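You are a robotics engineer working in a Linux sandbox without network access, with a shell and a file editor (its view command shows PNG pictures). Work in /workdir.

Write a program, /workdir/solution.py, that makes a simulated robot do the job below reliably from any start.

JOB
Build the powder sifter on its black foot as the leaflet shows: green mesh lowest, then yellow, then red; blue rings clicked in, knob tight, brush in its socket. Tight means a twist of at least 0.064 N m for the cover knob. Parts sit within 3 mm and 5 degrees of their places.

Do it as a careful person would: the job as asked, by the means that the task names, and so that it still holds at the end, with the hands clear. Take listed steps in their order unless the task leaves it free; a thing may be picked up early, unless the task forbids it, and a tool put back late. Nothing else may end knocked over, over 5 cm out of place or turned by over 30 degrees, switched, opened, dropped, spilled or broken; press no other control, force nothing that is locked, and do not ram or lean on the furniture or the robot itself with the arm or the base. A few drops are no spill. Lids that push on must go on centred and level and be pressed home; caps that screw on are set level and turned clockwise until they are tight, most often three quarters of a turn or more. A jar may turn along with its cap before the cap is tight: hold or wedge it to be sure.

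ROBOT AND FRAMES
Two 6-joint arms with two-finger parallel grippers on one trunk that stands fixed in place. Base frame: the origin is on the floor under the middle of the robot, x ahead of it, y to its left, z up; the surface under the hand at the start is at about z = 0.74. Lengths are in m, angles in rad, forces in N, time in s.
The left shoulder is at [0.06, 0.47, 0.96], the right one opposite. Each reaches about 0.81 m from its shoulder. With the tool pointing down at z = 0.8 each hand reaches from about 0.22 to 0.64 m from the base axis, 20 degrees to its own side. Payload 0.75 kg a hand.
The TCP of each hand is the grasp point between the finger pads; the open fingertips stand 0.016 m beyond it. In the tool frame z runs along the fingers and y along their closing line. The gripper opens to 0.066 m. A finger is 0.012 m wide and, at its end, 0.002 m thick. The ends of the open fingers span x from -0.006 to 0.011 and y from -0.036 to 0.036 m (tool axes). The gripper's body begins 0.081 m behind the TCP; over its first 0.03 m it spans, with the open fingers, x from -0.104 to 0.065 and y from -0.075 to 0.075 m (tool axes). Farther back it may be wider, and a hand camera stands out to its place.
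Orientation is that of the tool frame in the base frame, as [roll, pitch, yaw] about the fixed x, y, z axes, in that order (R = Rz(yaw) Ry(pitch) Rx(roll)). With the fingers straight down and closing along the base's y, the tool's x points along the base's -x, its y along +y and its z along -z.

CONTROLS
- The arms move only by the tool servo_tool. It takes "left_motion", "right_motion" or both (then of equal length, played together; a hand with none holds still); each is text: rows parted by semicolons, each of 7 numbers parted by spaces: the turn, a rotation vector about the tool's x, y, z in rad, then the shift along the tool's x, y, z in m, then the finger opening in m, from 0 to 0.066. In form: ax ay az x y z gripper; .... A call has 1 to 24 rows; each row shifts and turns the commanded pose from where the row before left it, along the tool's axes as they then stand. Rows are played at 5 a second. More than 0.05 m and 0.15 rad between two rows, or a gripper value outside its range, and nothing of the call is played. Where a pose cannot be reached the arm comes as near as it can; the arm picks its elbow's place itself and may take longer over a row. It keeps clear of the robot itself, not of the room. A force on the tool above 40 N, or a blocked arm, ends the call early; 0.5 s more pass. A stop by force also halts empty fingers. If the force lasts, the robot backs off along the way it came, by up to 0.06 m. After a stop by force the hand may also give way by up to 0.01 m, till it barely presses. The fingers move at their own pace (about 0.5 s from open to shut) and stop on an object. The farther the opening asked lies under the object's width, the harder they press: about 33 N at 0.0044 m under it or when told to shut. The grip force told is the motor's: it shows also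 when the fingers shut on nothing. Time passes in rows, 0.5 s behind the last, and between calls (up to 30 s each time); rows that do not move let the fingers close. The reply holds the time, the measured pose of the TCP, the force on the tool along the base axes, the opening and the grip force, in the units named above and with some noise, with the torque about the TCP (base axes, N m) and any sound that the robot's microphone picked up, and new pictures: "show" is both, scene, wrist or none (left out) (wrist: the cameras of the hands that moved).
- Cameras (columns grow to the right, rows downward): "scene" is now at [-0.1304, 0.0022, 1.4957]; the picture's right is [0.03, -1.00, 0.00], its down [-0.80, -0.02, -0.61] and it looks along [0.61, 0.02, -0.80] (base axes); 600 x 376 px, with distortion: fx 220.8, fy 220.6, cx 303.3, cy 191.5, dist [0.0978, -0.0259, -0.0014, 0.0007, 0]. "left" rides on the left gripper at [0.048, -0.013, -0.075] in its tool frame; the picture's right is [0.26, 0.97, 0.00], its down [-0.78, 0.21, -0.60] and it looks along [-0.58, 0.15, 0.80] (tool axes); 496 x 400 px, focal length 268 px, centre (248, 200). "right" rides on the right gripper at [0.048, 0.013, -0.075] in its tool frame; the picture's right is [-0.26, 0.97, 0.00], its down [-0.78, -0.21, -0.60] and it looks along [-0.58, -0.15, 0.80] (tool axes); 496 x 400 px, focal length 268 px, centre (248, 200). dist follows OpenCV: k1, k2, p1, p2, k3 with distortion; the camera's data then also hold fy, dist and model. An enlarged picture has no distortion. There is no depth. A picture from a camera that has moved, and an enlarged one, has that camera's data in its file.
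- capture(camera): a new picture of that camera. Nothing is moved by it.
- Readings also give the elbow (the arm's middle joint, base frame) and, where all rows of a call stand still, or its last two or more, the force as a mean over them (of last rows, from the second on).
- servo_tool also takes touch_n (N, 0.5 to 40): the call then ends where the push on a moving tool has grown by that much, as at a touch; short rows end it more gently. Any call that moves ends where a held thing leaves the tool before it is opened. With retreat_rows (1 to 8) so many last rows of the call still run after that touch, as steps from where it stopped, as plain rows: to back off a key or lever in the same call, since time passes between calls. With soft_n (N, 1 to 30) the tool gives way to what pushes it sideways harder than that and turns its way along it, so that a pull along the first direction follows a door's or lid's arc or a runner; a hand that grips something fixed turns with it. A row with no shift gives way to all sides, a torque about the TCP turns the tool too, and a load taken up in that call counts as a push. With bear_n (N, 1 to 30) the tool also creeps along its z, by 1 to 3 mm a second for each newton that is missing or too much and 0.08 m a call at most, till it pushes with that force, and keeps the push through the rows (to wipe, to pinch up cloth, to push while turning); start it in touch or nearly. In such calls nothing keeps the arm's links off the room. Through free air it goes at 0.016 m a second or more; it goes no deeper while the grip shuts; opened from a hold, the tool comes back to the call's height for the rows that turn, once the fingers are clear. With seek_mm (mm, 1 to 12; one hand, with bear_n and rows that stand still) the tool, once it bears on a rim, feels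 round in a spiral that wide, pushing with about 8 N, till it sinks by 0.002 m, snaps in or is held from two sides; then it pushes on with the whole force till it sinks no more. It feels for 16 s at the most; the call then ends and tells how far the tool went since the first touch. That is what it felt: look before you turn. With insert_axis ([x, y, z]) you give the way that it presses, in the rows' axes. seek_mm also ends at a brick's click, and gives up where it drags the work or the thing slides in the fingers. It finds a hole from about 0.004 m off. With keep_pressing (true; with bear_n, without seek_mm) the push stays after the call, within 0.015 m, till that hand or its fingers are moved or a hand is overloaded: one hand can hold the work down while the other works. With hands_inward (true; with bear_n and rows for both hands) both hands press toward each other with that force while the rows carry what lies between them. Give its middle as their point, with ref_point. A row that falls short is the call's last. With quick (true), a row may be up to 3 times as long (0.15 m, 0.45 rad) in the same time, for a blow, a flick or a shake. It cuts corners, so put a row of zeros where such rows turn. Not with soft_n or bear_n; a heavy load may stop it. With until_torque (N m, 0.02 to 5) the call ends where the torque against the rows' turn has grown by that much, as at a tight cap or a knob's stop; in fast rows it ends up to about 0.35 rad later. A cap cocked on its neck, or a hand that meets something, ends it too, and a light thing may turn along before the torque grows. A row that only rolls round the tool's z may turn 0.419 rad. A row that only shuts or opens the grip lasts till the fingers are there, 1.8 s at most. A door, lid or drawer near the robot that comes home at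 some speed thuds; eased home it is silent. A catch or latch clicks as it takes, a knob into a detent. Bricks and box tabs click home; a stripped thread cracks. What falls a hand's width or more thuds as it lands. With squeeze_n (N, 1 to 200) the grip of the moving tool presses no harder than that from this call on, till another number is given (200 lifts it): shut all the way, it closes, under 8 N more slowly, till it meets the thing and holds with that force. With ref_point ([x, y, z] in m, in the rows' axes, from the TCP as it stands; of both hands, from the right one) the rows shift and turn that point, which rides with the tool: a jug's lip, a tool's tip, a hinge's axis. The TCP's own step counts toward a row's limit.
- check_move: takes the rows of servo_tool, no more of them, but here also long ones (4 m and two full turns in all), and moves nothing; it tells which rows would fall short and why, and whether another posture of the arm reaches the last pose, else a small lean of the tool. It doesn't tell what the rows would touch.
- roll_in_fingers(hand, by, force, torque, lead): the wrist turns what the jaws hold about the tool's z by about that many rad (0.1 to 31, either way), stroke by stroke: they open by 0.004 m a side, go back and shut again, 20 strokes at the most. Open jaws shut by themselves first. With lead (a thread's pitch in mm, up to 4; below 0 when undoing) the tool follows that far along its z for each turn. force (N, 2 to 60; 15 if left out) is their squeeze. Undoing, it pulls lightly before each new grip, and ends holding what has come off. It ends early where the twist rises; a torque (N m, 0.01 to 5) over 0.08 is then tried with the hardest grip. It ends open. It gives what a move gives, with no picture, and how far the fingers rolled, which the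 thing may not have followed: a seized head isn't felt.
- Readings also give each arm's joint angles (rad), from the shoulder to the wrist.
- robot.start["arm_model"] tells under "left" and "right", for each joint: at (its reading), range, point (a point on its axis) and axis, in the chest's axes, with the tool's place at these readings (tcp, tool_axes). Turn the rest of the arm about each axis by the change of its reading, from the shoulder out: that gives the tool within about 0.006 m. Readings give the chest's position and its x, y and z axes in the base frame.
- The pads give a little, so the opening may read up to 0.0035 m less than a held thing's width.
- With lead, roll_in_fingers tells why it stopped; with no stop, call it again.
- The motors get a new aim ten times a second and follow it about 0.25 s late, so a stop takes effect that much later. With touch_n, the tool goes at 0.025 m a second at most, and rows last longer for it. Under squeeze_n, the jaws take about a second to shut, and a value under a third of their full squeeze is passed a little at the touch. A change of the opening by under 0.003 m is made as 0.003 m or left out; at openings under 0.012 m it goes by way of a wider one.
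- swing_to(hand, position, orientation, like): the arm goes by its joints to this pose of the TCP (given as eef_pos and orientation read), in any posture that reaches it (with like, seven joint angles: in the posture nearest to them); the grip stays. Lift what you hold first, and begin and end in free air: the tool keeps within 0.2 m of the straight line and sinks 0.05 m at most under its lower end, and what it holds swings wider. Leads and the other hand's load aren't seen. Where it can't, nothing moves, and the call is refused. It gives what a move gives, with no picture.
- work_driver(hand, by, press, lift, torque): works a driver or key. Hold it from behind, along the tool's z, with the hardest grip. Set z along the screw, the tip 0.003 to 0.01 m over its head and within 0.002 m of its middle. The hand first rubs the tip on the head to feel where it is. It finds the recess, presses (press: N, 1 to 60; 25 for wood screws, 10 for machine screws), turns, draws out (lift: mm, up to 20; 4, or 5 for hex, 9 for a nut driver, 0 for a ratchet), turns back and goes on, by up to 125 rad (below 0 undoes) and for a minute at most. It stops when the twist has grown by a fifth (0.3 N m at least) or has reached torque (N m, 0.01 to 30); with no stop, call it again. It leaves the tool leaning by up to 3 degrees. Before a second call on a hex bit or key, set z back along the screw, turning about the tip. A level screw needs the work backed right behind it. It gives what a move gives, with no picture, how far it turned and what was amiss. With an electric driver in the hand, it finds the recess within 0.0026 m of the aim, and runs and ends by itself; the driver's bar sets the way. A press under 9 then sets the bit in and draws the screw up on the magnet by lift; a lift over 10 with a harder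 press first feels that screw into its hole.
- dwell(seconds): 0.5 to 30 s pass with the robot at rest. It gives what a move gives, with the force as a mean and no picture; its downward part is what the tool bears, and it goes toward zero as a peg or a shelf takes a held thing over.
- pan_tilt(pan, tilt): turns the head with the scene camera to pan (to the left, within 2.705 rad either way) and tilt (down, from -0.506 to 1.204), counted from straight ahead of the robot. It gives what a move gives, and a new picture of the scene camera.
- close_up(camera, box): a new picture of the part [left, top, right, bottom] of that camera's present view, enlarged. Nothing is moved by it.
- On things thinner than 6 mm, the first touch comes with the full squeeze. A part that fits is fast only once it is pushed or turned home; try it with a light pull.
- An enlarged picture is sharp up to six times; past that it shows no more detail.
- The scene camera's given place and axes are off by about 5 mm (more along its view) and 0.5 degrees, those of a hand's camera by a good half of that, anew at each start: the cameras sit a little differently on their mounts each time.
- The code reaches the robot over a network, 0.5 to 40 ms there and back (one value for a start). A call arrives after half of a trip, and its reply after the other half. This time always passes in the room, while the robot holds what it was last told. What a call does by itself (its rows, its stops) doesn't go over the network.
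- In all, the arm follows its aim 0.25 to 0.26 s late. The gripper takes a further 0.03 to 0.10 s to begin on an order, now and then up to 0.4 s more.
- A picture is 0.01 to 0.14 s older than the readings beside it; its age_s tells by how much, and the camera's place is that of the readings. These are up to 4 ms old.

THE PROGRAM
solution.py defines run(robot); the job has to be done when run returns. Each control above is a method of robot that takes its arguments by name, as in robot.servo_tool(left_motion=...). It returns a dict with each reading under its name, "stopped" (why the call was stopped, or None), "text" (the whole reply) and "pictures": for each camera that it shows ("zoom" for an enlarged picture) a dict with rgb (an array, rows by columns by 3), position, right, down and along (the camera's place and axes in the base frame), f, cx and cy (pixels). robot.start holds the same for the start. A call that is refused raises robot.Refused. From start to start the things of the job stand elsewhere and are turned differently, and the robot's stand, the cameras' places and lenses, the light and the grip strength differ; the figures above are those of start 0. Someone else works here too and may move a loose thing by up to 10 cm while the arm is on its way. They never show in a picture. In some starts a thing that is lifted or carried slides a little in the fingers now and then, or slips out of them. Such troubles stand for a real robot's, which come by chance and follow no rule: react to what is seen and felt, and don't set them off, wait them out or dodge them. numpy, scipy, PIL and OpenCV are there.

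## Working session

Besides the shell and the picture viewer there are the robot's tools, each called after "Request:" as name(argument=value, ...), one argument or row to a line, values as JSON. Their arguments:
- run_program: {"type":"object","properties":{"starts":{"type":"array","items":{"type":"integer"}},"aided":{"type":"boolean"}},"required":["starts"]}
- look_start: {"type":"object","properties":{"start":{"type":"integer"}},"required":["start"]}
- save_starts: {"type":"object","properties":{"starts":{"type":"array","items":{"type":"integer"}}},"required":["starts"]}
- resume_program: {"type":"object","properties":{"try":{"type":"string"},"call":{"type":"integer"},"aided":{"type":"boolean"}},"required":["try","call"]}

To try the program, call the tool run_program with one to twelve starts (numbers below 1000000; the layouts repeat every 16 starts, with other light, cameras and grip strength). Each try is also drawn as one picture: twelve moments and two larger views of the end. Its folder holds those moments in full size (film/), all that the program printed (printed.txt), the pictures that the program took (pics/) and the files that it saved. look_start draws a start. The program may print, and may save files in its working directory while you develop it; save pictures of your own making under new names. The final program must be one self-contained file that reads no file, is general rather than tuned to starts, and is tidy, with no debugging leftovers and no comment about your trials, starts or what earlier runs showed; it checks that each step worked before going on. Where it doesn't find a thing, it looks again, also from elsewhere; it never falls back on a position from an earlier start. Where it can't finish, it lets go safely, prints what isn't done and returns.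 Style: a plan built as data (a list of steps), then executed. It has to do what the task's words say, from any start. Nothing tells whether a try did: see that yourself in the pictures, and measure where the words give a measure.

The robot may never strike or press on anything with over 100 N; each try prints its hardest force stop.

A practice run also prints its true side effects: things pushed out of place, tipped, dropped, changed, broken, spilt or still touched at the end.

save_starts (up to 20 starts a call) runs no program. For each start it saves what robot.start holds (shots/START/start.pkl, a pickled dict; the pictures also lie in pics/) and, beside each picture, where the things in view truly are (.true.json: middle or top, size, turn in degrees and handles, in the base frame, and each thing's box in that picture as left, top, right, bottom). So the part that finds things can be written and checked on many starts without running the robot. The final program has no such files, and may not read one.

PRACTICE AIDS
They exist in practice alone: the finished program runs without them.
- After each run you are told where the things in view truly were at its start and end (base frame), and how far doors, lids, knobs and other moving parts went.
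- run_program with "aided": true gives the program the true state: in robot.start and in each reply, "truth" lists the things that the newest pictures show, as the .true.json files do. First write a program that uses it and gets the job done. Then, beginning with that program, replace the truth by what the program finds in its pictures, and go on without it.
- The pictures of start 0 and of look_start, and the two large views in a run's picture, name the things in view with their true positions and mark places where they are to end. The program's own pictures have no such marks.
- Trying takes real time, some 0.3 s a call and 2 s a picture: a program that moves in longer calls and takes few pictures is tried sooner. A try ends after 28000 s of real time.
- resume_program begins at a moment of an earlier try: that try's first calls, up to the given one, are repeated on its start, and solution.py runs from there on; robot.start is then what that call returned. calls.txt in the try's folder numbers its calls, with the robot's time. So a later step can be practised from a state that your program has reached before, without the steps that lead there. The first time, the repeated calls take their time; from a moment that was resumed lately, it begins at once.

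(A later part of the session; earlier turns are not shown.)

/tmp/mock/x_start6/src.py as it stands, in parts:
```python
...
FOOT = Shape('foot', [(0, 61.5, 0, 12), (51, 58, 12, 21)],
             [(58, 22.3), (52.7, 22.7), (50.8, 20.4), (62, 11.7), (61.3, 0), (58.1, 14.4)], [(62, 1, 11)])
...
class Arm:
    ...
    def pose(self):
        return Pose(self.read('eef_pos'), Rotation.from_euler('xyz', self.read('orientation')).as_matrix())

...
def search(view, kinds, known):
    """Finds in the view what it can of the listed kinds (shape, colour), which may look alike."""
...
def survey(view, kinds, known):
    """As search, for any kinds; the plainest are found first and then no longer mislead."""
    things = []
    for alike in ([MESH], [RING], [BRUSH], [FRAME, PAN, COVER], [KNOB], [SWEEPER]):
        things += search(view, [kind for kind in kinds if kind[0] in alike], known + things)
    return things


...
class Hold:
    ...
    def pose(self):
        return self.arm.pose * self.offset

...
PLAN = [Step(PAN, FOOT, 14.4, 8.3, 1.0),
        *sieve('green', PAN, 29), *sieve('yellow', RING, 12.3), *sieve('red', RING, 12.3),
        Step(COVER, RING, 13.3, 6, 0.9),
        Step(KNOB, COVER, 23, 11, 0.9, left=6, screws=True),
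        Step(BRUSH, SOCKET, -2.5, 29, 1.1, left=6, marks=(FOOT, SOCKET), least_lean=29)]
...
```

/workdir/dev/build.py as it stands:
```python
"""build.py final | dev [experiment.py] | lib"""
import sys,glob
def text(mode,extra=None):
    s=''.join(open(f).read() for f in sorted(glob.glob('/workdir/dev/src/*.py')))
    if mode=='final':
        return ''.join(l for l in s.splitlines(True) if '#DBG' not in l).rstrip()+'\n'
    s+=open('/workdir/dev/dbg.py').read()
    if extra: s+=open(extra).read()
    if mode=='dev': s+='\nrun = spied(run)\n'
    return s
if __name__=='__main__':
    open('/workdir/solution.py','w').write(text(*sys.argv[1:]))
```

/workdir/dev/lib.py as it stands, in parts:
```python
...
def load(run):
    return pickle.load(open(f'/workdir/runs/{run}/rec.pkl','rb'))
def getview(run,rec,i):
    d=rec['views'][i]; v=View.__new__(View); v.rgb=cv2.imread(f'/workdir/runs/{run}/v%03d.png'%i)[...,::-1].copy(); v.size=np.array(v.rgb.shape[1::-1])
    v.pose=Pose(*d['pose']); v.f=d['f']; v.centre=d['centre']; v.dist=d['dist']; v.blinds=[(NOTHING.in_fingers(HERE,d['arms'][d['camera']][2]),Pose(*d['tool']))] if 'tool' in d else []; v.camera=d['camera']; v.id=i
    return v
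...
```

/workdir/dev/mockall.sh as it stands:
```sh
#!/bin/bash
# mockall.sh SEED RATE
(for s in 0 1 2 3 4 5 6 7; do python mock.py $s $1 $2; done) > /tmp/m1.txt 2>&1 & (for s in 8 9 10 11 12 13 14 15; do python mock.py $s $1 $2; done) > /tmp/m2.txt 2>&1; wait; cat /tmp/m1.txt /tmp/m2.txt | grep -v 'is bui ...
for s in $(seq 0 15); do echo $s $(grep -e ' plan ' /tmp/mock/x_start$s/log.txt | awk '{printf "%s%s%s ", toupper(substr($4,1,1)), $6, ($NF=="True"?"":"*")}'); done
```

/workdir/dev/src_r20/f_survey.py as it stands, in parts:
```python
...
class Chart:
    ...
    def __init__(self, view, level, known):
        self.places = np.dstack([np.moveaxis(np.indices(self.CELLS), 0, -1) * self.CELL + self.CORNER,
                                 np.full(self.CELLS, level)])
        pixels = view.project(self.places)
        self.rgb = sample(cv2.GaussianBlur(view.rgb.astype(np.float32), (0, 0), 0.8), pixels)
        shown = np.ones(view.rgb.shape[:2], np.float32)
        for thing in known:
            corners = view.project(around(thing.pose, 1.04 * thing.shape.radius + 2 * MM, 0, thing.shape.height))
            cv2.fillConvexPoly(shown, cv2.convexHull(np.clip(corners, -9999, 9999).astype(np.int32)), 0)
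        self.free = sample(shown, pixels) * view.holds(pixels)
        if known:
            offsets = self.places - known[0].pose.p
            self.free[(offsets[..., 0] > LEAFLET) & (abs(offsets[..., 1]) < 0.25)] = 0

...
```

```bash
cd /workdir/dev; for seed in 2 3; do ./mockall.sh $seed 0.04 2>&1 | grep -v -e '^[0-9]' | cut -c1-200 | grep -v 'stack 16'; grep -h SETBACK /tmp/mock/*/log.txt | cut -d' ' -f3- | sort | uniq -c | sort -rn | head -20; grep -l Traceback /tmp/mock/*/log.txt; done
```

```text
     15 SETBACK the knob is not seen on the cover
     14 SETBACK the right arm was stopped at the knob
      7 SETBACK out of sight
      6 SETBACK the frame is not seen in its place
      5 SETBACK the ring has slipped out
      5 SETBACK the mesh has slipped out
      4 SETBACK the sweeper has slipped out
      4 SETBACK the brush has slipped out
      3 SETBACK the sweeper does not sit right
      3 SETBACK the ring is not where it was
      3 SETBACK the right arm was stopped on its way
      3 SETBACK the frame has slipped out
      2 SETBACK the ring is not seen in its place
      2 SETBACK the left arm was stopped at the knob
      1 SETBACK the sweeper is not where it was
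      1 SETBACK the ring is not seen in the fingers
      1 SETBACK the knob is not where it was
      1 SETBACK the knob has slipped out
      1 SETBACK the foot is not seen in its place
      1 SETBACK the cover is not where it was
Stopped, as the right arm was stopped at the knob. Not done: knob, brush.
start 13 seed 3 sim 1277 s real 12 s stack 15 setbacks 12 bad rows 0
Stopped, as there is no way to take the cover. Not done: cover, knob, brush.
start 14 seed 3 sim 609 s real 8 s stack 13 setbacks 9 bad rows 0
     20 SETBACK the knob is not seen on the cover
     16 SETBACK the right arm was stopped at the knob
     14 SETBACK out of sight
      7 SETBACK there is no way to take the cover
      7 SETBACK the sweeper does not sit right
      6 SETBACK the right arm was stopped on its way
      6 SETBACK the left arm was stopped on its way
      6 SETBACK the frame is not seen in its place
      6 SETBACK the frame does not sit right
      5 SETBACK the brush does not sit right
      4 SETBACK the sweeper has slipped out
      4 SETBACK the pan does not sit right
      4 SETBACK the cover does not sit right
      3 SETBACK the ring is not where it was
      3 SETBACK the foot is not seen in its place
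      2 SETBACK there is no room to set the pan down
      2 SETBACK the ring is not seen in its place
      2 SETBACK the mesh is not where it was
      2 SETBACK the cover is not where it was
      2 SETBACK the cover is not seen in its place
```

```bash
cd /workdir/dev; grep -v -e 'fit ' /tmp/mock/x_start14/log.txt | grep -A25 'STEP cover' | cut -c1-200 | head -50; python build.py dev
```

```text
[472 596s] STEP cover
[472 596s] choice 1.2353180404678235
[472 596s] plan left lean 46 [0.6551 0.3569 0.752 ] True
[475 599s] SETBACK the cover is not where it was
[478 604s] choice inf
[478 604s] SETBACK there is no way to take the cover
[479 604s] choice inf
[479 604s] SETBACK there is no way to take the cover
[480 604s] choice inf
[480 604s] SETBACK there is no way to take the cover
[481 604s] choice inf
[481 604s] SETBACK there is no way to take the cover
[484 607s] choice inf
[484 607s] SETBACK there is no way to take the cover
[486 609s] choice inf
[486 609s] SETBACK there is no way to take the cover
[487 609s] choice inf
[487 609s] SETBACK there is no way to take the cover
```

Request:
run_program(
  starts=[200,201,202,203,204,205,206,208,209,213,214,215],
  aided=true,
)

```text
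start 200: the program ran to its end; ended at 5 s after 13 calls; force stops 0; side effects: none; picture: runs/020_start200/film.png
truly, at the start (base frame, m): sifter pan middle [0.65, 0.125, 0.77], turned -90.0 degrees; sifter frame middle [0.407, 0.057, 0.77], turned -27.0 degrees; green fine mesh middle [0.403, -0.126, 0.763], turned 139.0 degrees; lump sweeper middle [0.53, 0.146, 0.759], turned -48.0 degrees; sifter frame middle [0.411, 0.213, 0.77], turned -173.0 degrees; yellow medium mesh middle [0.451, -0.403, 0.763], turned 0.0 degrees; lump sweeper middle [0.532, 0.306, 0.759], turned 26.0 degrees; sifter frame middle [0.515, 0.451, 0.768], turned 13.0 degrees; red coarse mesh middle [0.391, -0.268, 0.763], turned 168.0 degrees; lump sweeper middle [0.532, -0.182, 0.759], turned 38.0 degrees; sifter cover middle [0.65, 0.253, 0.769], turned -90.0 degrees; sieve brush middle [0.65, 0.381, 0.811], turned -90.0 degrees; blue clamp ring middle [0.65, -0.145, 0.762], turned -90.0 degrees; blue clamp ring middle [0.65, -0.273, 0.762], turned -90.0 degrees; blue clamp ring middle [0.669, -0.434, 0.762], turned -66.0 degrees; cover knob middle [0.564, -0.326, 0.761], turned 56.0 degrees
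truly, at the end (base frame, m): sifter pan middle [0.65, 0.125, 0.77], turned -90.0 degrees; sifter frame middle [0.407, 0.057, 0.77], turned -27.0 degrees; green fine mesh middle [0.403, -0.126, 0.763], turned 139.0 degrees; lump sweeper middle [0.53, 0.146, 0.759], turned -48.0 degrees; sifter frame middle [0.411, 0.213, 0.77], turned -173.0 degrees; yellow medium mesh middle [0.451, -0.403, 0.763], turned 0.0 degrees; lump sweeper middle [0.532, 0.306, 0.759], turned 26.0 degrees; sifter frame middle [0.515, 0.451, 0.768], turned 13.0 degrees; red coarse mesh middle [0.391, -0.268, 0.763], turned 168.0 degrees; lump sweeper middle [0.532, -0.182, 0.759], turned 38.0 degrees; sifter cover middle [0.65, 0.253, 0.769], turned -90.0 degrees; sieve brush middle [0.65, 0.381, 0.811], turned -90.0 degrees; blue clamp ring middle [0.65, -0.145, 0.762], turned -90.0 degrees; blue clamp ring middle [0.65, -0.273, 0.762], turned -90.0 degrees; blue clamp ring middle [0.669, -0.434, 0.762], turned -66.0 degrees; cover knob middle [0.564, -0.326, 0.761], turned 56.0 degrees
             ^^^^^^^^^^^^^^^^^^^^^^^^^
ValueError: operands could not be broadcast together with shapes (460,920) (2,)

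start 201: the program ran to its end; ended at 5 s after 13 calls; force stops 0; side effects: none; picture: runs/020_start201/film.png
truly, at the start (base frame, m): sifter pan middle [0.6, 0.075, 0.77], turned -90.0 degrees; sifter frame middle [0.354, 0.009, 0.77], turned 170.0 degrees; green fine mesh middle [0.38, -0.195, 0.763], turned -90.0 degrees; lump sweeper middle [0.476, 0.136, 0.759], turned 5.0 degrees; sifter frame middle [0.38, 0.203, 0.77], turned -90.0 degrees; yellow medium mesh middle [0.368, -0.501, 0.763], turned 24.0 degrees; lump sweeper middle [0.518, 0.31, 0.759], turned 33.0 degrees; sifter frame middle [0.38, 0.331, 0.77], turned -90.0 degrees; red coarse mesh middle [0.37, -0.343, 0.763], turned 19.0 degrees; lump sweeper middle [0.476, -0.483, 0.759], turned 171.0 degrees; sifter cover middle [0.6, 0.203, 0.769], turned -90.0 degrees; sieve brush middle [0.6, 0.331, 0.811], turned -90.0 degrees; blue clamp ring middle [0.6, -0.195, 0.762], turned -90.0 degrees; blue clamp ring middle [0.6, -0.323, 0.762], turned -90.0 degrees; blue clamp ring middle [0.615, -0.513, 0.761], turned 175.0 degrees; cover knob middle [0.381, -0.11, 0.761], turned -121.0 degrees
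truly, at the end (base frame, m): sifter pan middle [0.6, 0.075, 0.77], turned -90.0 degrees; sifter frame middle [0.354, 0.009, 0.77], turned 170.0 degrees; green fine mesh middle [0.38, -0.195, 0.763], turned -90.0 degrees; lump sweeper middle [0.476, 0.136, 0.759], turned 5.0 degrees; sifter frame middle [0.38, 0.203, 0.77], turned -90.0 degrees; yellow medium mesh middle [0.368, -0.501, 0.763], turned 24.0 degrees; lump sweeper middle [0.518, 0.31, 0.759], turned 33.0 degrees; sifter frame middle [0.38, 0.331, 0.77], turned -90.0 degrees; red coarse mesh middle [0.37, -0.343, 0.763], turned 19.0 degrees; lump sweeper middle [0.476, -0.483, 0.759], turned 171.0 degrees; sifter cover middle [0.6, 0.203, 0.769], turned -90.0 degrees; sieve brush middle [0.6, 0.331, 0.811], turned -90.0 degrees; blue clamp ring middle [0.6, -0.195, 0.762], turned -90.0 degrees; blue clamp ring middle [0.6, -0.323, 0.762], turned -90.0 degrees; blue clamp ring middle [0.615, -0.513, 0.761], turned 175.0 degrees; cover knob middle [0.381, -0.11, 0.761], turned -121.0 degrees
             ^^^^^^^^^^^^^^^^^^^^^^^^^
ValueError: operands could not be broadcast together with shapes (460,920) (2,)

start 202: the program ran to its end; ended at 5 s after 13 calls; force stops 0; side effects: none; picture: runs/020_start202/film.png
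truly, at the start (base frame, m): sifter pan middle [0.504, 0.293, 0.77], turned 178.0 degrees; sifter frame middle [0.331, 0.054, 0.77], turned -2.0 degrees; green fine mesh middle [0.368, -0.085, 0.763], turned -70.0 degrees; lump sweeper middle [0.436, 0.154, 0.759], turned -104.0 degrees; sifter frame middle [0.363, 0.284, 0.77], turned 136.0 degrees; yellow medium mesh middle [0.379, -0.418, 0.761], turned 129.0 degrees; lump sweeper middle [0.521, 0.436, 0.759], turned 139.0 degrees; sifter frame middle [0.337, 0.487, 0.766], turned 69.0 degrees; red coarse mesh middle [0.346, -0.211, 0.763], turned 86.0 degrees; lump sweeper middle [0.481, -0.126, 0.759], turned -153.0 degrees; sifter cover middle [0.647, 0.337, 0.769], turned 12.0 degrees; sieve brush middle [0.6, 0.431, 0.811], turned -90.0 degrees; blue clamp ring middle [0.6, -0.095, 0.762], turned -90.0 degrees; blue clamp ring middle [0.6, -0.223, 0.762], turned -90.0 degrees; blue clamp ring middle [0.597, -0.389, 0.762], turned 79.0 degrees; cover knob middle [0.44, -0.239, 0.761], turned 52.0 degrees
truly, at the end (base frame, m): sifter pan middle [0.504, 0.293, 0.77], turned 178.0 degrees; sifter frame middle [0.331, 0.054, 0.77], turned -2.0 degrees; green fine mesh middle [0.368, -0.085, 0.763], turned -70.0 degrees; lump sweeper middle [0.436, 0.154, 0.759], turned -104.0 degrees; sifter frame middle [0.363, 0.284, 0.77], turned 136.0 degrees; yellow medium mesh middle [0.379, -0.418, 0.761], turned 129.0 degrees; lump sweeper middle [0.521, 0.436, 0.759], turned 139.0 degrees; sifter frame middle [0.337, 0.487, 0.766], turned 69.0 degrees; red coarse mesh middle [0.346, -0.211, 0.763], turned 86.0 degrees; lump sweeper middle [0.481, -0.126, 0.759], turned -153.0 degrees; sifter cover middle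 [0.647, 0.337, 0.769], turned 12.0 degrees; sieve brush middle [0.6, 0.431, 0.811], turned -90.0 degrees; blue clamp ring middle [0.6, -0.095, 0.762], turned -90.0 degrees; blue clamp ring middle [0.6, -0.223, 0.762], turned -90.0 degrees; blue clamp ring middle [0.597, -0.389, 0.762], turned 79.0 degrees; cover knob middle [0.44, -0.239, 0.761], turned 52.0 degrees
             ^^^^^^^^^^^^^^^^^^^^^^^^^
ValueError: operands could not be broadcast together with shapes (460,920) (2,)

start 203: the program ran to its end; ended at 5 s after 13 calls; force stops 0; side effects: none; picture: runs/020_start203/film.png
truly, at the start (base frame, m): sifter pan middle [0.364, -0.103, 0.77], turned -71.0 degrees; sifter frame middle [0.38, 0.025, 0.77], turned -90.0 degrees; green fine mesh middle [0.38, -0.245, 0.763], turned -90.0 degrees; lump sweeper middle [0.478, -0.238, 0.759], turned 82.0 degrees; sifter frame middle [0.38, 0.153, 0.77], turned -90.0 degrees; yellow medium mesh middle [0.467, -0.541, 0.763], turned 2.0 degrees; lump sweeper middle [0.497, 0.343, 0.759], turned 114.0 degrees; sifter frame middle [0.347, 0.348, 0.766], turned 40.0 degrees; red coarse mesh middle [0.38, -0.373, 0.763], turned -90.0 degrees; lump sweeper middle [0.342, -0.531, 0.759], turned -106.0 degrees; sifter cover middle [0.509, 0.069, 0.769], turned -67.0 degrees; sieve brush middle [0.6, 0.281, 0.811], turned -90.0 degrees; blue clamp ring middle [0.6, -0.245, 0.762], turned -90.0 degrees; blue clamp ring middle [0.6, -0.373, 0.762], turned -90.0 degrees; blue clamp ring middle [0.668, -0.531, 0.758], turned 167.0 degrees; cover knob middle [0.434, -0.456, 0.761], turned -26.0 degrees
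truly, at the end (base frame, m): sifter pan middle [0.364, -0.103, 0.77], turned -71.0 degrees; sifter frame middle [0.38, 0.025, 0.77], turned -90.0 degrees; green fine mesh middle [0.38, -0.245, 0.763], turned -90.0 degrees; lump sweeper middle [0.478, -0.238, 0.759], turned 82.0 degrees; sifter frame middle [0.38, 0.153, 0.77], turned -90.0 degrees; yellow medium mesh middle [0.467, -0.541, 0.763], turned 2.0 degrees; lump sweeper middle [0.497, 0.343, 0.759], turned 114.0 degrees; sifter frame middle [0.347, 0.348, 0.766], turned 40.0 degrees; red coarse mesh middle [0.38, -0.373, 0.763], turned -90.0 degrees; lump sweeper middle [0.342, -0.531, 0.759], turned -106.0 degrees; sifter cover middle [0.509, 0.069, 0.769], turned -67.0 degrees; sieve brush middle [0.6, 0.281, 0.811], turned -90.0 degrees; blue clamp ring middle [0.6, -0.245, 0.762], turned -90.0 degrees; blue clamp ring middle [0.6, -0.373, 0.762], turned -90.0 degrees; blue clamp ring middle [0.668, -0.531, 0.758], turned 167.0 degrees; cover knob middle [0.434, -0.456, 0.761], turned -26.0 degrees
             ^^^^^^^^^^^^^^^^^^^^^^^^^
ValueError: operands could not be broadcast together with shapes (460,920) (2,)

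start 204: the program ran to its end; ended at 5 s after 13 calls; force stops 0; side effects: none; picture: runs/020_start204/film.png
truly, at the start (base frame, m): sifter pan middle [0.6, 0.075, 0.77], turned -90.0 degrees; sifter frame middle [0.335, 0.058, 0.77], turned -7.0 degrees; green fine mesh middle [0.332, -0.091, 0.763], turned 66.0 degrees; lump sweeper middle [0.457, 0.057, 0.759], turned -172.0 degrees; sifter frame middle [0.38, 0.203, 0.77], turned -90.0 degrees; yellow medium mesh middle [0.38, -0.475, 0.763], turned -22.0 degrees; lump sweeper middle [0.547, 0.396, 0.759], turned 75.0 degrees; sifter frame middle [0.38, 0.331, 0.77], turned -90.0 degrees; red coarse mesh middle [0.38, -0.323, 0.763], turned -90.0 degrees; lump sweeper middle [0.443, -0.207, 0.759], turned -49.0 degrees; sifter cover middle [0.639, 0.234, 0.769], turned 59.0 degrees; sieve brush middle [0.6, 0.331, 0.811], turned -90.0 degrees; blue clamp ring middle [0.6, -0.195, 0.762], turned -90.0 degrees; blue clamp ring middle [0.6, -0.323, 0.762], turned -90.0 degrees; blue clamp ring middle [0.653, -0.517, 0.757], turned 148.0 degrees; cover knob middle [0.505, -0.425, 0.761], turned -57.0 degrees
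truly, at the end (base frame, m): sifter pan middle [0.6, 0.075, 0.77], turned -90.0 degrees; sifter frame middle [0.335, 0.058, 0.77], turned -7.0 degrees; green fine mesh middle [0.332, -0.091, 0.763], turned 66.0 degrees; lump sweeper middle [0.457, 0.057, 0.759], turned -172.0 degrees; sifter frame middle [0.38, 0.203, 0.77], turned -90.0 degrees; yellow medium mesh middle [0.38, -0.475, 0.763], turned -22.0 degrees; lump sweeper middle [0.547, 0.396, 0.759], turned 75.0 degrees; sifter frame middle [0.38, 0.331, 0.77], turned -90.0 degrees; red coarse mesh middle [0.38, -0.323, 0.763], turned -90.0 degrees; lump sweeper middle [0.443, -0.207, 0.759], turned -49.0 degrees; sifter cover middle [0.639, 0.234, 0.769], turned 59.0 degrees; sieve brush middle [0.6, 0.331, 0.811], turned -90.0 degrees; blue clamp ring middle [0.6, -0.195, 0.762], turned -90.0 degrees; blue clamp ring middle [0.6, -0.323, 0.762], turned -90.0 degrees; blue clamp ring middle [0.653, -0.517, 0.757], turned 148.0 degrees; cover knob middle [0.505, -0.425, 0.761], turned -57.0 degrees
             ^^^^^^^^^^^^^^^^^^^^^^^^^
ValueError: operands could not be broadcast together with shapes (460,920) (2,)

start 205: the program ran to its end; ended at 5 s after 13 calls; force stops 0; side effects: none; picture: runs/020_start205/film.png
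truly, at the start (base frame, m): sifter pan middle [0.6, 0.125, 0.77], turned -90.0 degrees; sifter frame middle [0.343, 0.051, 0.77], turned 56.0 degrees; green fine mesh middle [0.346, -0.099, 0.763], turned -161.0 degrees; lump sweeper middle [0.498, 0.216, 0.759], turned 0.0 degrees; sifter frame middle [0.38, 0.253, 0.77], turned -90.0 degrees; yellow medium mesh middle [0.387, -0.438, 0.763], turned 71.0 degrees; lump sweeper middle [0.531, 0.377, 0.759], turned -137.0 degrees; sifter frame middle [0.398, 0.453, 0.768], turned -21.0 degrees; red coarse mesh middle [0.329, -0.266, 0.763], turned -22.0 degrees; lump sweeper middle [0.453, -0.236, 0.759], turned 7.0 degrees; sifter cover middle [0.6, 0.253, 0.769], turned -90.0 degrees; sieve brush middle [0.6, 0.381, 0.811], turned -90.0 degrees; blue clamp ring middle [0.6, -0.145, 0.762], turned -90.0 degrees; blue clamp ring middle [0.6, -0.273, 0.762], turned -90.0 degrees; blue clamp ring middle [0.652, -0.413, 0.762], turned 63.0 degrees; cover knob middle [0.529, -0.389, 0.761], turned -128.0 degrees
truly, at the end (base frame, m): sifter pan middle [0.6, 0.125, 0.77], turned -90.0 degrees; sifter frame middle [0.343, 0.051, 0.77], turned 56.0 degrees; green fine mesh middle [0.346, -0.099, 0.763], turned -161.0 degrees; lump sweeper middle [0.498, 0.216, 0.759], turned 0.0 degrees; sifter frame middle [0.38, 0.253, 0.77], turned -90.0 degrees; yellow medium mesh middle [0.387, -0.438, 0.763], turned 71.0 degrees; lump sweeper middle [0.531, 0.377, 0.759], turned -137.0 degrees; sifter frame middle [0.398, 0.453, 0.768], turned -21.0 degrees; red coarse mesh middle [0.329, -0.266, 0.763], turned -22.0 degrees; lump sweeper middle [0.453, -0.236, 0.759], turned 7.0 degrees; sifter cover middle [0.6, 0.253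, 0.769], turned -90.0 degrees; sieve brush middle [0.6, 0.381, 0.811], turned -90.0 degrees; blue clamp ring middle [0.6, -0.145, 0.762], turned -90.0 degrees; blue clamp ring middle [0.6, -0.273, 0.762], turned -90.0 degrees; blue clamp ring middle [0.652, -0.413, 0.762], turned 63.0 degrees; cover knob middle [0.529, -0.389, 0.761], turned -128.0 degrees
             ^^^^^^^^^^^^^^^^^^^^^^^^^
ValueError: operands could not be broadcast together with shapes (460,920) (2,)

start 206: the program ran to its end; ended at 5 s after 13 calls; force stops 0; side effects: none; picture: runs/020_start206/film.png
truly, at the start (base frame, m): sifter pan middle [0.6, 0.175, 0.77], turned -90.0 degrees; sifter frame middle [0.38, 0.175, 0.77], turned -90.0 degrees; green fine mesh middle [0.353, 0.04, 0.763], turned 78.0 degrees; lump sweeper middle [0.52, 0.306, 0.759], turned 142.0 degrees; sifter frame middle [0.38, 0.331, 0.77], turned 107.0 degrees; yellow medium mesh middle [0.414, -0.419, 0.761], turned 178.0 degrees; lump sweeper middle [0.515, 0.423, 0.759], turned -88.0 degrees; sifter frame middle [0.35, 0.491, 0.767], turned -91.0 degrees; red coarse mesh middle [0.377, -0.194, 0.763], turned 95.0 degrees; lump sweeper middle [0.483, -0.214, 0.759], turned -20.0 degrees; sifter cover middle [0.658, 0.351, 0.769], turned -177.0 degrees; sieve brush middle [0.6, 0.431, 0.811], turned -90.0 degrees; blue clamp ring middle [0.6, -0.095, 0.762], turned -90.0 degrees; blue clamp ring middle [0.6, -0.223, 0.762], turned -90.0 degrees; blue clamp ring middle [0.664, -0.359, 0.761], turned 114.0 degrees; cover knob middle [0.518, -0.364, 0.761], turned 148.0 degrees
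truly, at the end (base frame, m): sifter pan middle [0.6, 0.175, 0.77], turned -90.0 degrees; sifter frame middle [0.38, 0.175, 0.77], turned -90.0 degrees; green fine mesh middle [0.353, 0.04, 0.763], turned 78.0 degrees; lump sweeper middle [0.52, 0.306, 0.759], turned 142.0 degrees; sifter frame middle [0.38, 0.331, 0.77], turned 107.0 degrees; yellow medium mesh middle [0.414, -0.419, 0.761], turned 178.0 degrees; lump sweeper middle [0.515, 0.423, 0.759], turned -88.0 degrees; sifter frame middle [0.35, 0.491, 0.767], turned -91.0 degrees; red coarse mesh middle [0.377, -0.194, 0.763], turned 95.0 degrees; lump sweeper middle [0.483, -0.214, 0.759], turned -20.0 degrees; sifter cover middle [0.658, 0.351, 0.769], turned -177.0 degrees; sieve brush middle [0.6, 0.431, 0.811], turned -90.0 degrees; blue clamp ring middle [0.6, -0.095, 0.762], turned -90.0 degrees; blue clamp ring middle [0.6, -0.223, 0.762], turned -90.0 degrees; blue clamp ring middle [0.664, -0.359, 0.761], turned 114.0 degrees; cover knob middle [0.518, -0.364, 0.761], turned 148.0 degrees
             ^^^^^^^^^^^^^^^^^^^^^^^^^
ValueError: operands could not be broadcast together with shapes (460,920) (2,)

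start 208: the program ran to its end; ended at 5 s after 13 calls; force stops 0; side effects: none; picture: runs/020_start208/film.png
truly, at the start (base frame, m): sifter pan middle [0.55, 0.025, 0.77], turned -90.0 degrees; sifter frame middle [0.33, 0.025, 0.77], turned -90.0 degrees; green fine mesh middle [0.292, -0.212, 0.763], turned 30.0 degrees; lump sweeper middle [0.293, -0.086, 0.759], turned 28.0 degrees; sifter frame middle [0.33, 0.153, 0.77], turned -90.0 degrees; yellow medium mesh middle [0.373, -0.529, 0.763], turned -6.0 degrees; lump sweeper middle [0.451, 0.353, 0.753], turned 150.0 degrees; sifter frame middle [0.33, 0.281, 0.77], turned -90.0 degrees; red coarse mesh middle [0.307, -0.358, 0.763], turned 102.0 degrees; lump sweeper middle [0.44, -0.273, 0.759], turned 133.0 degrees; sifter cover middle [0.55, 0.153, 0.769], turned -90.0 degrees; sieve brush middle [0.55, 0.281, 0.811], turned -90.0 degrees; blue clamp ring middle [0.55, -0.245, 0.762], turned -90.0 degrees; blue clamp ring middle [0.55, -0.373, 0.762], turned -90.0 degrees; blue clamp ring middle [0.586, -0.519, 0.762], turned -49.0 degrees; cover knob middle [0.468, -0.418, 0.761], turned -178.0 degrees
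truly, at the end (base frame, m): sifter pan middle [0.55, 0.025, 0.77], turned -90.0 degrees; sifter frame middle [0.33, 0.025, 0.77], turned -90.0 degrees; green fine mesh middle [0.292, -0.212, 0.763], turned 30.0 degrees; lump sweeper middle [0.293, -0.086, 0.759], turned 28.0 degrees; sifter frame middle [0.33, 0.153, 0.77], turned -90.0 degrees; yellow medium mesh middle [0.373, -0.529, 0.763], turned -6.0 degrees; lump sweeper middle [0.451, 0.353, 0.753], turned 150.0 degrees; sifter frame middle [0.33, 0.281, 0.77], turned -90.0 degrees; red coarse mesh middle [0.307, -0.358, 0.763], turned 102.0 degrees; lump sweeper middle [0.44, -0.273, 0.759], turned 133.0 degrees; sifter cover middle [0.55, 0.153, 0.769], turned -90.0 degrees; sieve brush middle [0.55, 0.281, 0.811], turned -90.0 degrees; blue clamp ring middle [0.55, -0.245, 0.762], turned -90.0 degrees; blue clamp ring middle [0.55, -0.373, 0.762], turned -90.0 degrees; blue clamp ring middle [0.586, -0.519, 0.762], turned -49.0 degrees; cover knob middle [0.468, -0.418, 0.761], turned -178.0 degrees
             ^^^^^^^^^^^^^^^^^^^^^^^^^
ValueError: operands could not be broadcast together with shapes (460,920) (2,)

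start 209: the program ran to its end; ended at 5 s after 13 calls; force stops 0; side effects: none; picture: runs/020_start209/film.png
truly, at the start (base frame, m): sifter pan middle [0.6, 0.125, 0.77], turned -90.0 degrees; sifter frame middle [0.363, 0.079, 0.77], turned 94.0 degrees; green fine mesh middle [0.336, -0.057, 0.763], turned 53.0 degrees; lump sweeper middle [0.491, 0.168, 0.759], turned -102.0 degrees; sifter frame middle [0.333, 0.249, 0.77], turned 8.0 degrees; yellow medium mesh middle [0.436, -0.424, 0.763], turned 28.0 degrees; lump sweeper middle [0.494, 0.409, 0.759], turned -117.0 degrees; sifter frame middle [0.38, 0.381, 0.77], turned -90.0 degrees; red coarse mesh middle [0.345, -0.251, 0.763], turned 87.0 degrees; lump sweeper middle [0.318, -0.362, 0.759], turned 119.0 degrees; sifter cover middle [0.545, 0.29, 0.769], turned -98.0 degrees; sieve brush middle [0.6, 0.381, 0.811], turned -90.0 degrees; blue clamp ring middle [0.6, -0.145, 0.762], turned -90.0 degrees; blue clamp ring middle [0.6, -0.273, 0.762], turned -90.0 degrees; blue clamp ring middle [0.609, -0.436, 0.762], turned -109.0 degrees; cover knob middle [0.488, -0.112, 0.761], turned -92.0 degrees
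truly, at the end (base frame, m): sifter pan middle [0.6, 0.125, 0.77], turned -90.0 degrees; sifter frame middle [0.363, 0.079, 0.77], turned 94.0 degrees; green fine mesh middle [0.336, -0.057, 0.763], turned 53.0 degrees; lump sweeper middle [0.491, 0.168, 0.759], turned -102.0 degrees; sifter frame middle [0.333, 0.249, 0.77], turned 8.0 degrees; yellow medium mesh middle [0.436, -0.424, 0.763], turned 28.0 degrees; lump sweeper middle [0.494, 0.409, 0.759], turned -117.0 degrees; sifter frame middle [0.38, 0.381, 0.77], turned -90.0 degrees; red coarse mesh middle [0.345, -0.251, 0.763], turned 87.0 degrees; lump sweeper middle [0.318, -0.362, 0.759], turned 119.0 degrees; sifter cover middle [0.545, 0.29, 0.769], turned -98.0 degrees; sieve brush middle [0.6, 0.381, 0.811], turned -90.0 degrees; blue clamp ring middle [0.6, -0.145, 0.762], turned -90.0 degrees; blue clamp ring middle [0.6, -0.273, 0.762], turned -90.0 degrees; blue clamp ring middle [0.609, -0.436, 0.762], turned -109.0 degrees; cover knob middle [0.488, -0.112, 0.761], turned -92.0 degrees
             ^^^^^^^^^^^^^^^^^^^^^^^^^
ValueError: operands could not be broadcast together with shapes (460,920) (2,)

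start 213: the program ran to its end; ended at 5 s after 13 calls; force stops 0; side effects: none; picture: runs/020_start213/film.png
truly, at the start (base frame, m): sifter pan middle [0.6, 0.025, 0.77], turned -90.0 degrees; sifter frame middle [0.38, 0.025, 0.77], turned -90.0 degrees; green fine mesh middle [0.38, -0.245, 0.763], turned -90.0 degrees; lump sweeper middle [0.488, 0.173, 0.759], turned -93.0 degrees; sifter frame middle [0.338, 0.19, 0.77], turned -38.0 degrees; yellow medium mesh middle [0.416, -0.542, 0.763], turned 176.0 degrees; lump sweeper middle [0.502, 0.339, 0.76], turned -128.0 degrees; sifter frame middle [0.339, 0.351, 0.766], turned -64.0 degrees; red coarse mesh middle [0.349, -0.388, 0.763], turned 9.0 degrees; lump sweeper middle [0.355, -0.136, 0.759], turned -72.0 degrees; sifter cover middle [0.609, 0.18, 0.769], turned 13.0 degrees; sieve brush middle [0.6, 0.281, 0.811], turned -90.0 degrees; blue clamp ring middle [0.6, -0.245, 0.762], turned -90.0 degrees; blue clamp ring middle [0.6, -0.373, 0.762], turned -90.0 degrees; blue clamp ring middle [0.663, -0.564, 0.757], turned 40.0 degrees; cover knob middle [0.464, -0.396, 0.761], turned -46.0 degrees
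truly, at the end (base frame, m): sifter pan middle [0.6, 0.025, 0.77], turned -90.0 degrees; sifter frame middle [0.38, 0.025, 0.77], turned -90.0 degrees; green fine mesh middle [0.38, -0.245, 0.763], turned -90.0 degrees; lump sweeper middle [0.488, 0.173, 0.759], turned -93.0 degrees; sifter frame middle [0.338, 0.19, 0.77], turned -38.0 degrees; yellow medium mesh middle [0.416, -0.542, 0.763], turned 176.0 degrees; lump sweeper middle [0.502, 0.339, 0.76], turned -128.0 degrees; sifter frame middle [0.339, 0.351, 0.766], turned -64.0 degrees; red coarse mesh middle [0.349, -0.388, 0.763], turned 9.0 degrees; lump sweeper middle [0.355, -0.136, 0.759], turned -72.0 degrees; sifter cover middle [0.609, 0.18, 0.769], turned 13.0 degrees; sieve brush middle [0.6, 0.281, 0.811], turned -90.0 degrees; blue clamp ring middle [0.6, -0.245, 0.762], turned -90.0 degrees; blue clamp ring middle [0.6, -0.373, 0.762], turned -90.0 degrees; blue clamp ring middle [0.663, -0.564, 0.757], turned 40.0 degrees; cover knob middle [0.464, -0.396, 0.761], turned -46.0 degrees
             ^^^^^^^^^^^^^^^^^^^^^^^^^
ValueError: operands could not be broadcast together with shapes (460,920) (2,)

start 214: the program ran to its end; ended at 5 s after 13 calls; force stops 0; side effects: none; picture: runs/020_start214/film.png
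truly, at the start (base frame, m): sifter pan middle [0.55, 0.125, 0.77], turned -90.0 degrees; sifter frame middle [0.303, 0.089, 0.77], turned 139.0 degrees; green fine mesh middle [0.278, -0.106, 0.763], turned -12.0 degrees; lump sweeper middle [0.44, 0.182, 0.759], turned -90.0 degrees; sifter frame middle [0.33, 0.253, 0.77], turned -90.0 degrees; yellow medium mesh middle [0.372, -0.438, 0.763], turned 10.0 degrees; lump sweeper middle [0.467, 0.415, 0.759], turned -177.0 degrees; sifter frame middle [0.339, 0.41, 0.77], turned 127.0 degrees; red coarse mesh middle [0.316, -0.252, 0.763], turned 91.0 degrees; lump sweeper middle [0.392, -0.134, 0.759], turned -32.0 degrees; sifter cover middle [0.558, 0.292, 0.769], turned 8.0 degrees; sieve brush middle [0.55, 0.381, 0.811], turned -90.0 degrees; blue clamp ring middle [0.55, -0.145, 0.762], turned -90.0 degrees; blue clamp ring middle [0.55, -0.273, 0.762], turned -90.0 degrees; blue clamp ring middle [0.526, -0.466, 0.76], turned 6.0 degrees; cover knob middle [0.431, -0.316, 0.761], turned 48.0 degrees
truly, at the end (base frame, m): sifter pan middle [0.55, 0.125, 0.77], turned -90.0 degrees; sifter frame middle [0.303, 0.089, 0.77], turned 139.0 degrees; green fine mesh middle [0.278, -0.106, 0.763], turned -12.0 degrees; lump sweeper middle [0.44, 0.182, 0.759], turned -90.0 degrees; sifter frame middle [0.33, 0.253, 0.77], turned -90.0 degrees; yellow medium mesh middle [0.372, -0.438, 0.763], turned 10.0 degrees; lump sweeper middle [0.467, 0.415, 0.759], turned -177.0 degrees; sifter frame middle [0.339, 0.41, 0.77], turned 127.0 degrees; red coarse mesh middle [0.316, -0.252, 0.763], turned 91.0 degrees; lump sweeper middle [0.392, -0.134, 0.759], turned -32.0 degrees; sifter cover middle [0.558, 0.292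, 0.769], turned 8.0 degrees; sieve brush middle [0.55, 0.381, 0.811], turned -90.0 degrees; blue clamp ring middle [0.55, -0.145, 0.762], turned -90.0 degrees; blue clamp ring middle [0.55, -0.273, 0.762], turned -90.0 degrees; blue clamp ring middle [0.526, -0.466, 0.76], turned 6.0 degrees; cover knob middle [0.431, -0.316, 0.761], turned 48.0 degrees
             ^^^^^^^^^^^^^^^^^^^^^^^^^
ValueError: operands could not be broadcast together with shapes (460,920) (2,)

start 215: the program ran to its end; ended at 5 s after 13 calls; force stops 0; side effects: none; picture: runs/020_start215/film.png
truly, at the start (base frame, m): sifter pan middle [0.523, 0.144, 0.77], turned -164.0 degrees; sifter frame middle [0.361, 0.086, 0.77], turned 87.0 degrees; green fine mesh middle [0.38, -0.145, 0.763], turned -90.0 degrees; lump sweeper middle [0.516, 0.41, 0.759], turned 89.0 degrees; sifter frame middle [0.332, 0.236, 0.77], turned -7.0 degrees; yellow medium mesh middle [0.388, -0.454, 0.763], turned 71.0 degrees; lump sweeper middle [0.626, 0.442, 0.759], turned -93.0 degrees; sifter frame middle [0.367, 0.428, 0.77], turned -113.0 degrees; red coarse mesh middle [0.33, -0.277, 0.763], turned 26.0 degrees; lump sweeper middle [0.39, -0.022, 0.759], turned -86.0 degrees; sifter cover middle [0.627, 0.287, 0.769], turned 83.0 degrees; sieve brush middle [0.6, 0.381, 0.811], turned -90.0 degrees; blue clamp ring middle [0.6, -0.145, 0.762], turned -90.0 degrees; blue clamp ring middle [0.6, -0.273, 0.762], turned -90.0 degrees; blue clamp ring middle [0.644, -0.464, 0.757], turned -33.0 degrees; cover knob middle [0.512, -0.363, 0.761], turned 26.0 degrees
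truly, at the end (base frame, m): sifter pan middle [0.523, 0.144, 0.77], turned -164.0 degrees; sifter frame middle [0.361, 0.086, 0.77], turned 87.0 degrees; green fine mesh middle [0.38, -0.145, 0.763], turned -90.0 degrees; lump sweeper middle [0.516, 0.41, 0.759], turned 89.0 degrees; sifter frame middle [0.332, 0.236, 0.77], turned -7.0 degrees; yellow medium mesh middle [0.388, -0.454, 0.763], turned 71.0 degrees; lump sweeper middle [0.626, 0.442, 0.759], turned -93.0 degrees; sifter frame middle [0.367, 0.428, 0.77], turned -113.0 degrees; red coarse mesh middle [0.33, -0.277, 0.763], turned 26.0 degrees; lump sweeper middle [0.39, -0.022, 0.759], turned -86.0 degrees; sifter cover middle [0.627, 0.287, 0.769], turned 83.0 degrees; sieve brush middle [0.6, 0.381, 0.811], turned -90.0 degrees; blue clamp ring middle [0.6, -0.145, 0.762], turned -90.0 degrees; blue clamp ring middle [0.6, -0.273, 0.762], turned -90.0 degrees; blue clamp ring middle [0.644, -0.464, 0.757], turned -33.0 degrees; cover knob middle [0.512, -0.363, 0.761], turned 26.0 degrees
             ^^^^^^^^^^^^^^^^^^^^^^^^^
ValueError: operands could not be broadcast together with shapes (460,920) (2,)
```

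```bash
cd /workdir/dev; sed -i 's/offsets\[..., 0\] > LEAFLET)/offsets[..., 0] > LEAFLET[0])/' src/f_survey.py; grep -n LEAFLET src/*.py | cut -c1-150; python -m pyflakes --version 2>/dev/null; cat lib.py | head -40; cat truthy.py; ls ../runs/020_start200 | head -20 | tr '\n' ' '
```

```text
src/a_head.py:24:LEAFLET = (0.16, 0.32)  # how far behind the foot's middle the leaflet stands, and how far to the sides at most
src/e_room.py:39:        return np.minimum(gaps.min(1), np.maximum(LEAFLET[0] - behind, abs(aside) - LEAFLET[1]))
src/f_survey.py:22:            self.free[(offsets[..., 0] > LEAFLET[0]) & (abs(offsets[..., 1]) < 0.25)] = 0
import sys; sys.path.insert(0,'/workdir/dev')
import build as _b
exec(compile(_b.text('lib'),'lib_src','exec'))
def load(run):
    return pickle.load(open(f'/workdir/runs/{run}/rec.pkl','rb'))
def getview(run,rec,i):
    d=rec['views'][i]; v=View.__new__(View); v.rgb=cv2.imread(f'/workdir/runs/{run}/v%03d.png'%i)[...,::-1].copy(); v.size=np.array(v.rgb.shape[1::-1])
    v.pose=Pose(*d['pose']); v.f=d['f']; v.centre=d['centre']; v.dist=d['dist']; v.blinds=[(NOTHING.in_fingers(HERE,d['arms'][d['camera']][2]),Pose(*d['tool']))] if 'tool' in d else []; v.camera=d['camera']; v.id=i
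    return v
def draw(view,items,k=1,hiders=(),label=None,gamma=1.0):
    im=cv2.resize(view.rgb,None,fx=k,fy=k,interpolation=cv2.INTER_CUBIC)
    if gamma!=1: im=(255*(im/255.)**gamma).astype(np.uint8)
    for j,(shape,pose) in enumerate(items):
        for u in view.project(outline(shape,pose,view,hiders)[0]):
            x,y=int(round((u[0]+.5)*k-.5)),int(round((u[1]+.5)*k-.5))
            im[max(y,0):y+2,max(x,0):x+2]=[(255,0,255),(0,255,255),(255,255,0),(0,255,0)][j%4]
    if getattr(view,'camera','hand')!='scene': im=im[::-1,::-1].copy()
    if label: cv2.putText(im,label,(4,14),0,0.5,(0,255,0),1)
    return im
def sheet(ims,cols=4,name='m'):
    H=max(i.shape[0] for i in ims);W=max(i.shape[1] for i in ims)
    M=np.zeros((H*((len(ims)+cols-1)//cols),W*min(cols,len(ims)),3),np.uint8)
    for k,i in enumerate(ims): M[k//cols*H:k//cols*H+i.shape[0],k%cols*W:k%cols*W+i.shape[1]]=i
    cv2.imwrite(f'/workdir/pics/{name}.png',M[...,::-1])
NAMES = {'pan': PAN, 'frame': FRAME, 'mesh': MESH, 'ring': RING, 'sweeper': SWEEPER, 'cover knob': KNOB, 'sifter cover': COVER, 'brush': BRUSH}
def truth_things(truth):
    out = []
    for o in truth:
        shape = [s for k, s in NAMES.items() if k in o['name']][0]
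        p = np.array(o['centre']); axis = UP
        if o['tilt'] > 3: axis = UP * np.cos(o['tilt'] * DEG) + np.array([0, np.sign(p[1]), 0]) * np.sin(o['tilt'] * DEG)
        out.append(Thing(shape, Pose.standing(p - axis * shape.height / 2, axis), o['name'].split()[0] if shape is MESH else None))
    return out
def truth_start(b, truth):
    b.loose = truth_things(truth)
    X, Y = [t for t in b.loose if t.shape is BRUSH][0].pose.p[:2] - [0, .391]
    foot = Pose([X - .057, Y, BOARD])
    b.built = [Thing(FOOT, foot), Thing(SOCKET, foot.shifted([-.081, 0, .0144]))]
calls.txt film film.png log.txt pics printed.txt rec.pkl solution.py v000.png v001.png v002.png v003.png v004.png v005.png v006.png v007.png v008.png v009.png v010.png 
```

```bash
cd /workdir/dev; cat > t28.py <<'E'
from lib import *
import sys
run='020_start'+sys.argv[1]; rec=load(run); v=getview(run,rec,8)
built=search(v,[(FOOT,None)],[]); print(built[0].pose.p)
L=survey(v,[s.kind for s in PLAN],built)
print(len(L),[(t.shape.name,np.round(t.pose.p[:2],3)) for t in L])
E
time python t28.py 200; python build.py dev
```

```text
[ 0.5962 -0.0086  0.7377]
16 [('mesh', array([ 0.457, -0.401])), ('mesh', array([ 0.397, -0.267])), ('mesh', array([ 0.408, -0.125])), ('ring', array([ 0.655, -0.143])), ('ring', array([ 0.655, -0.271])), ('ring', array([ 0.673, -0.431])), ('brush', array([0.634, 0.372])), ('frame', array([0.413, 0.058])), ('frame', array([0.417, 0.214])), ('cover', array([0.638, 0.249])), ('frame', array([0.509, 0.438])), ('pan', array([0.631, 0.12 ])), ('knob', array([ 0.556, -0.318])), ('sweeper', array([0.518, 0.15 ])), ('sweeper', array([0.517, 0.298])), ('sweeper', array([ 0.521, -0.182]))]
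real	0m4.914s
user	0m9.156s
sys	0m0.144s
```

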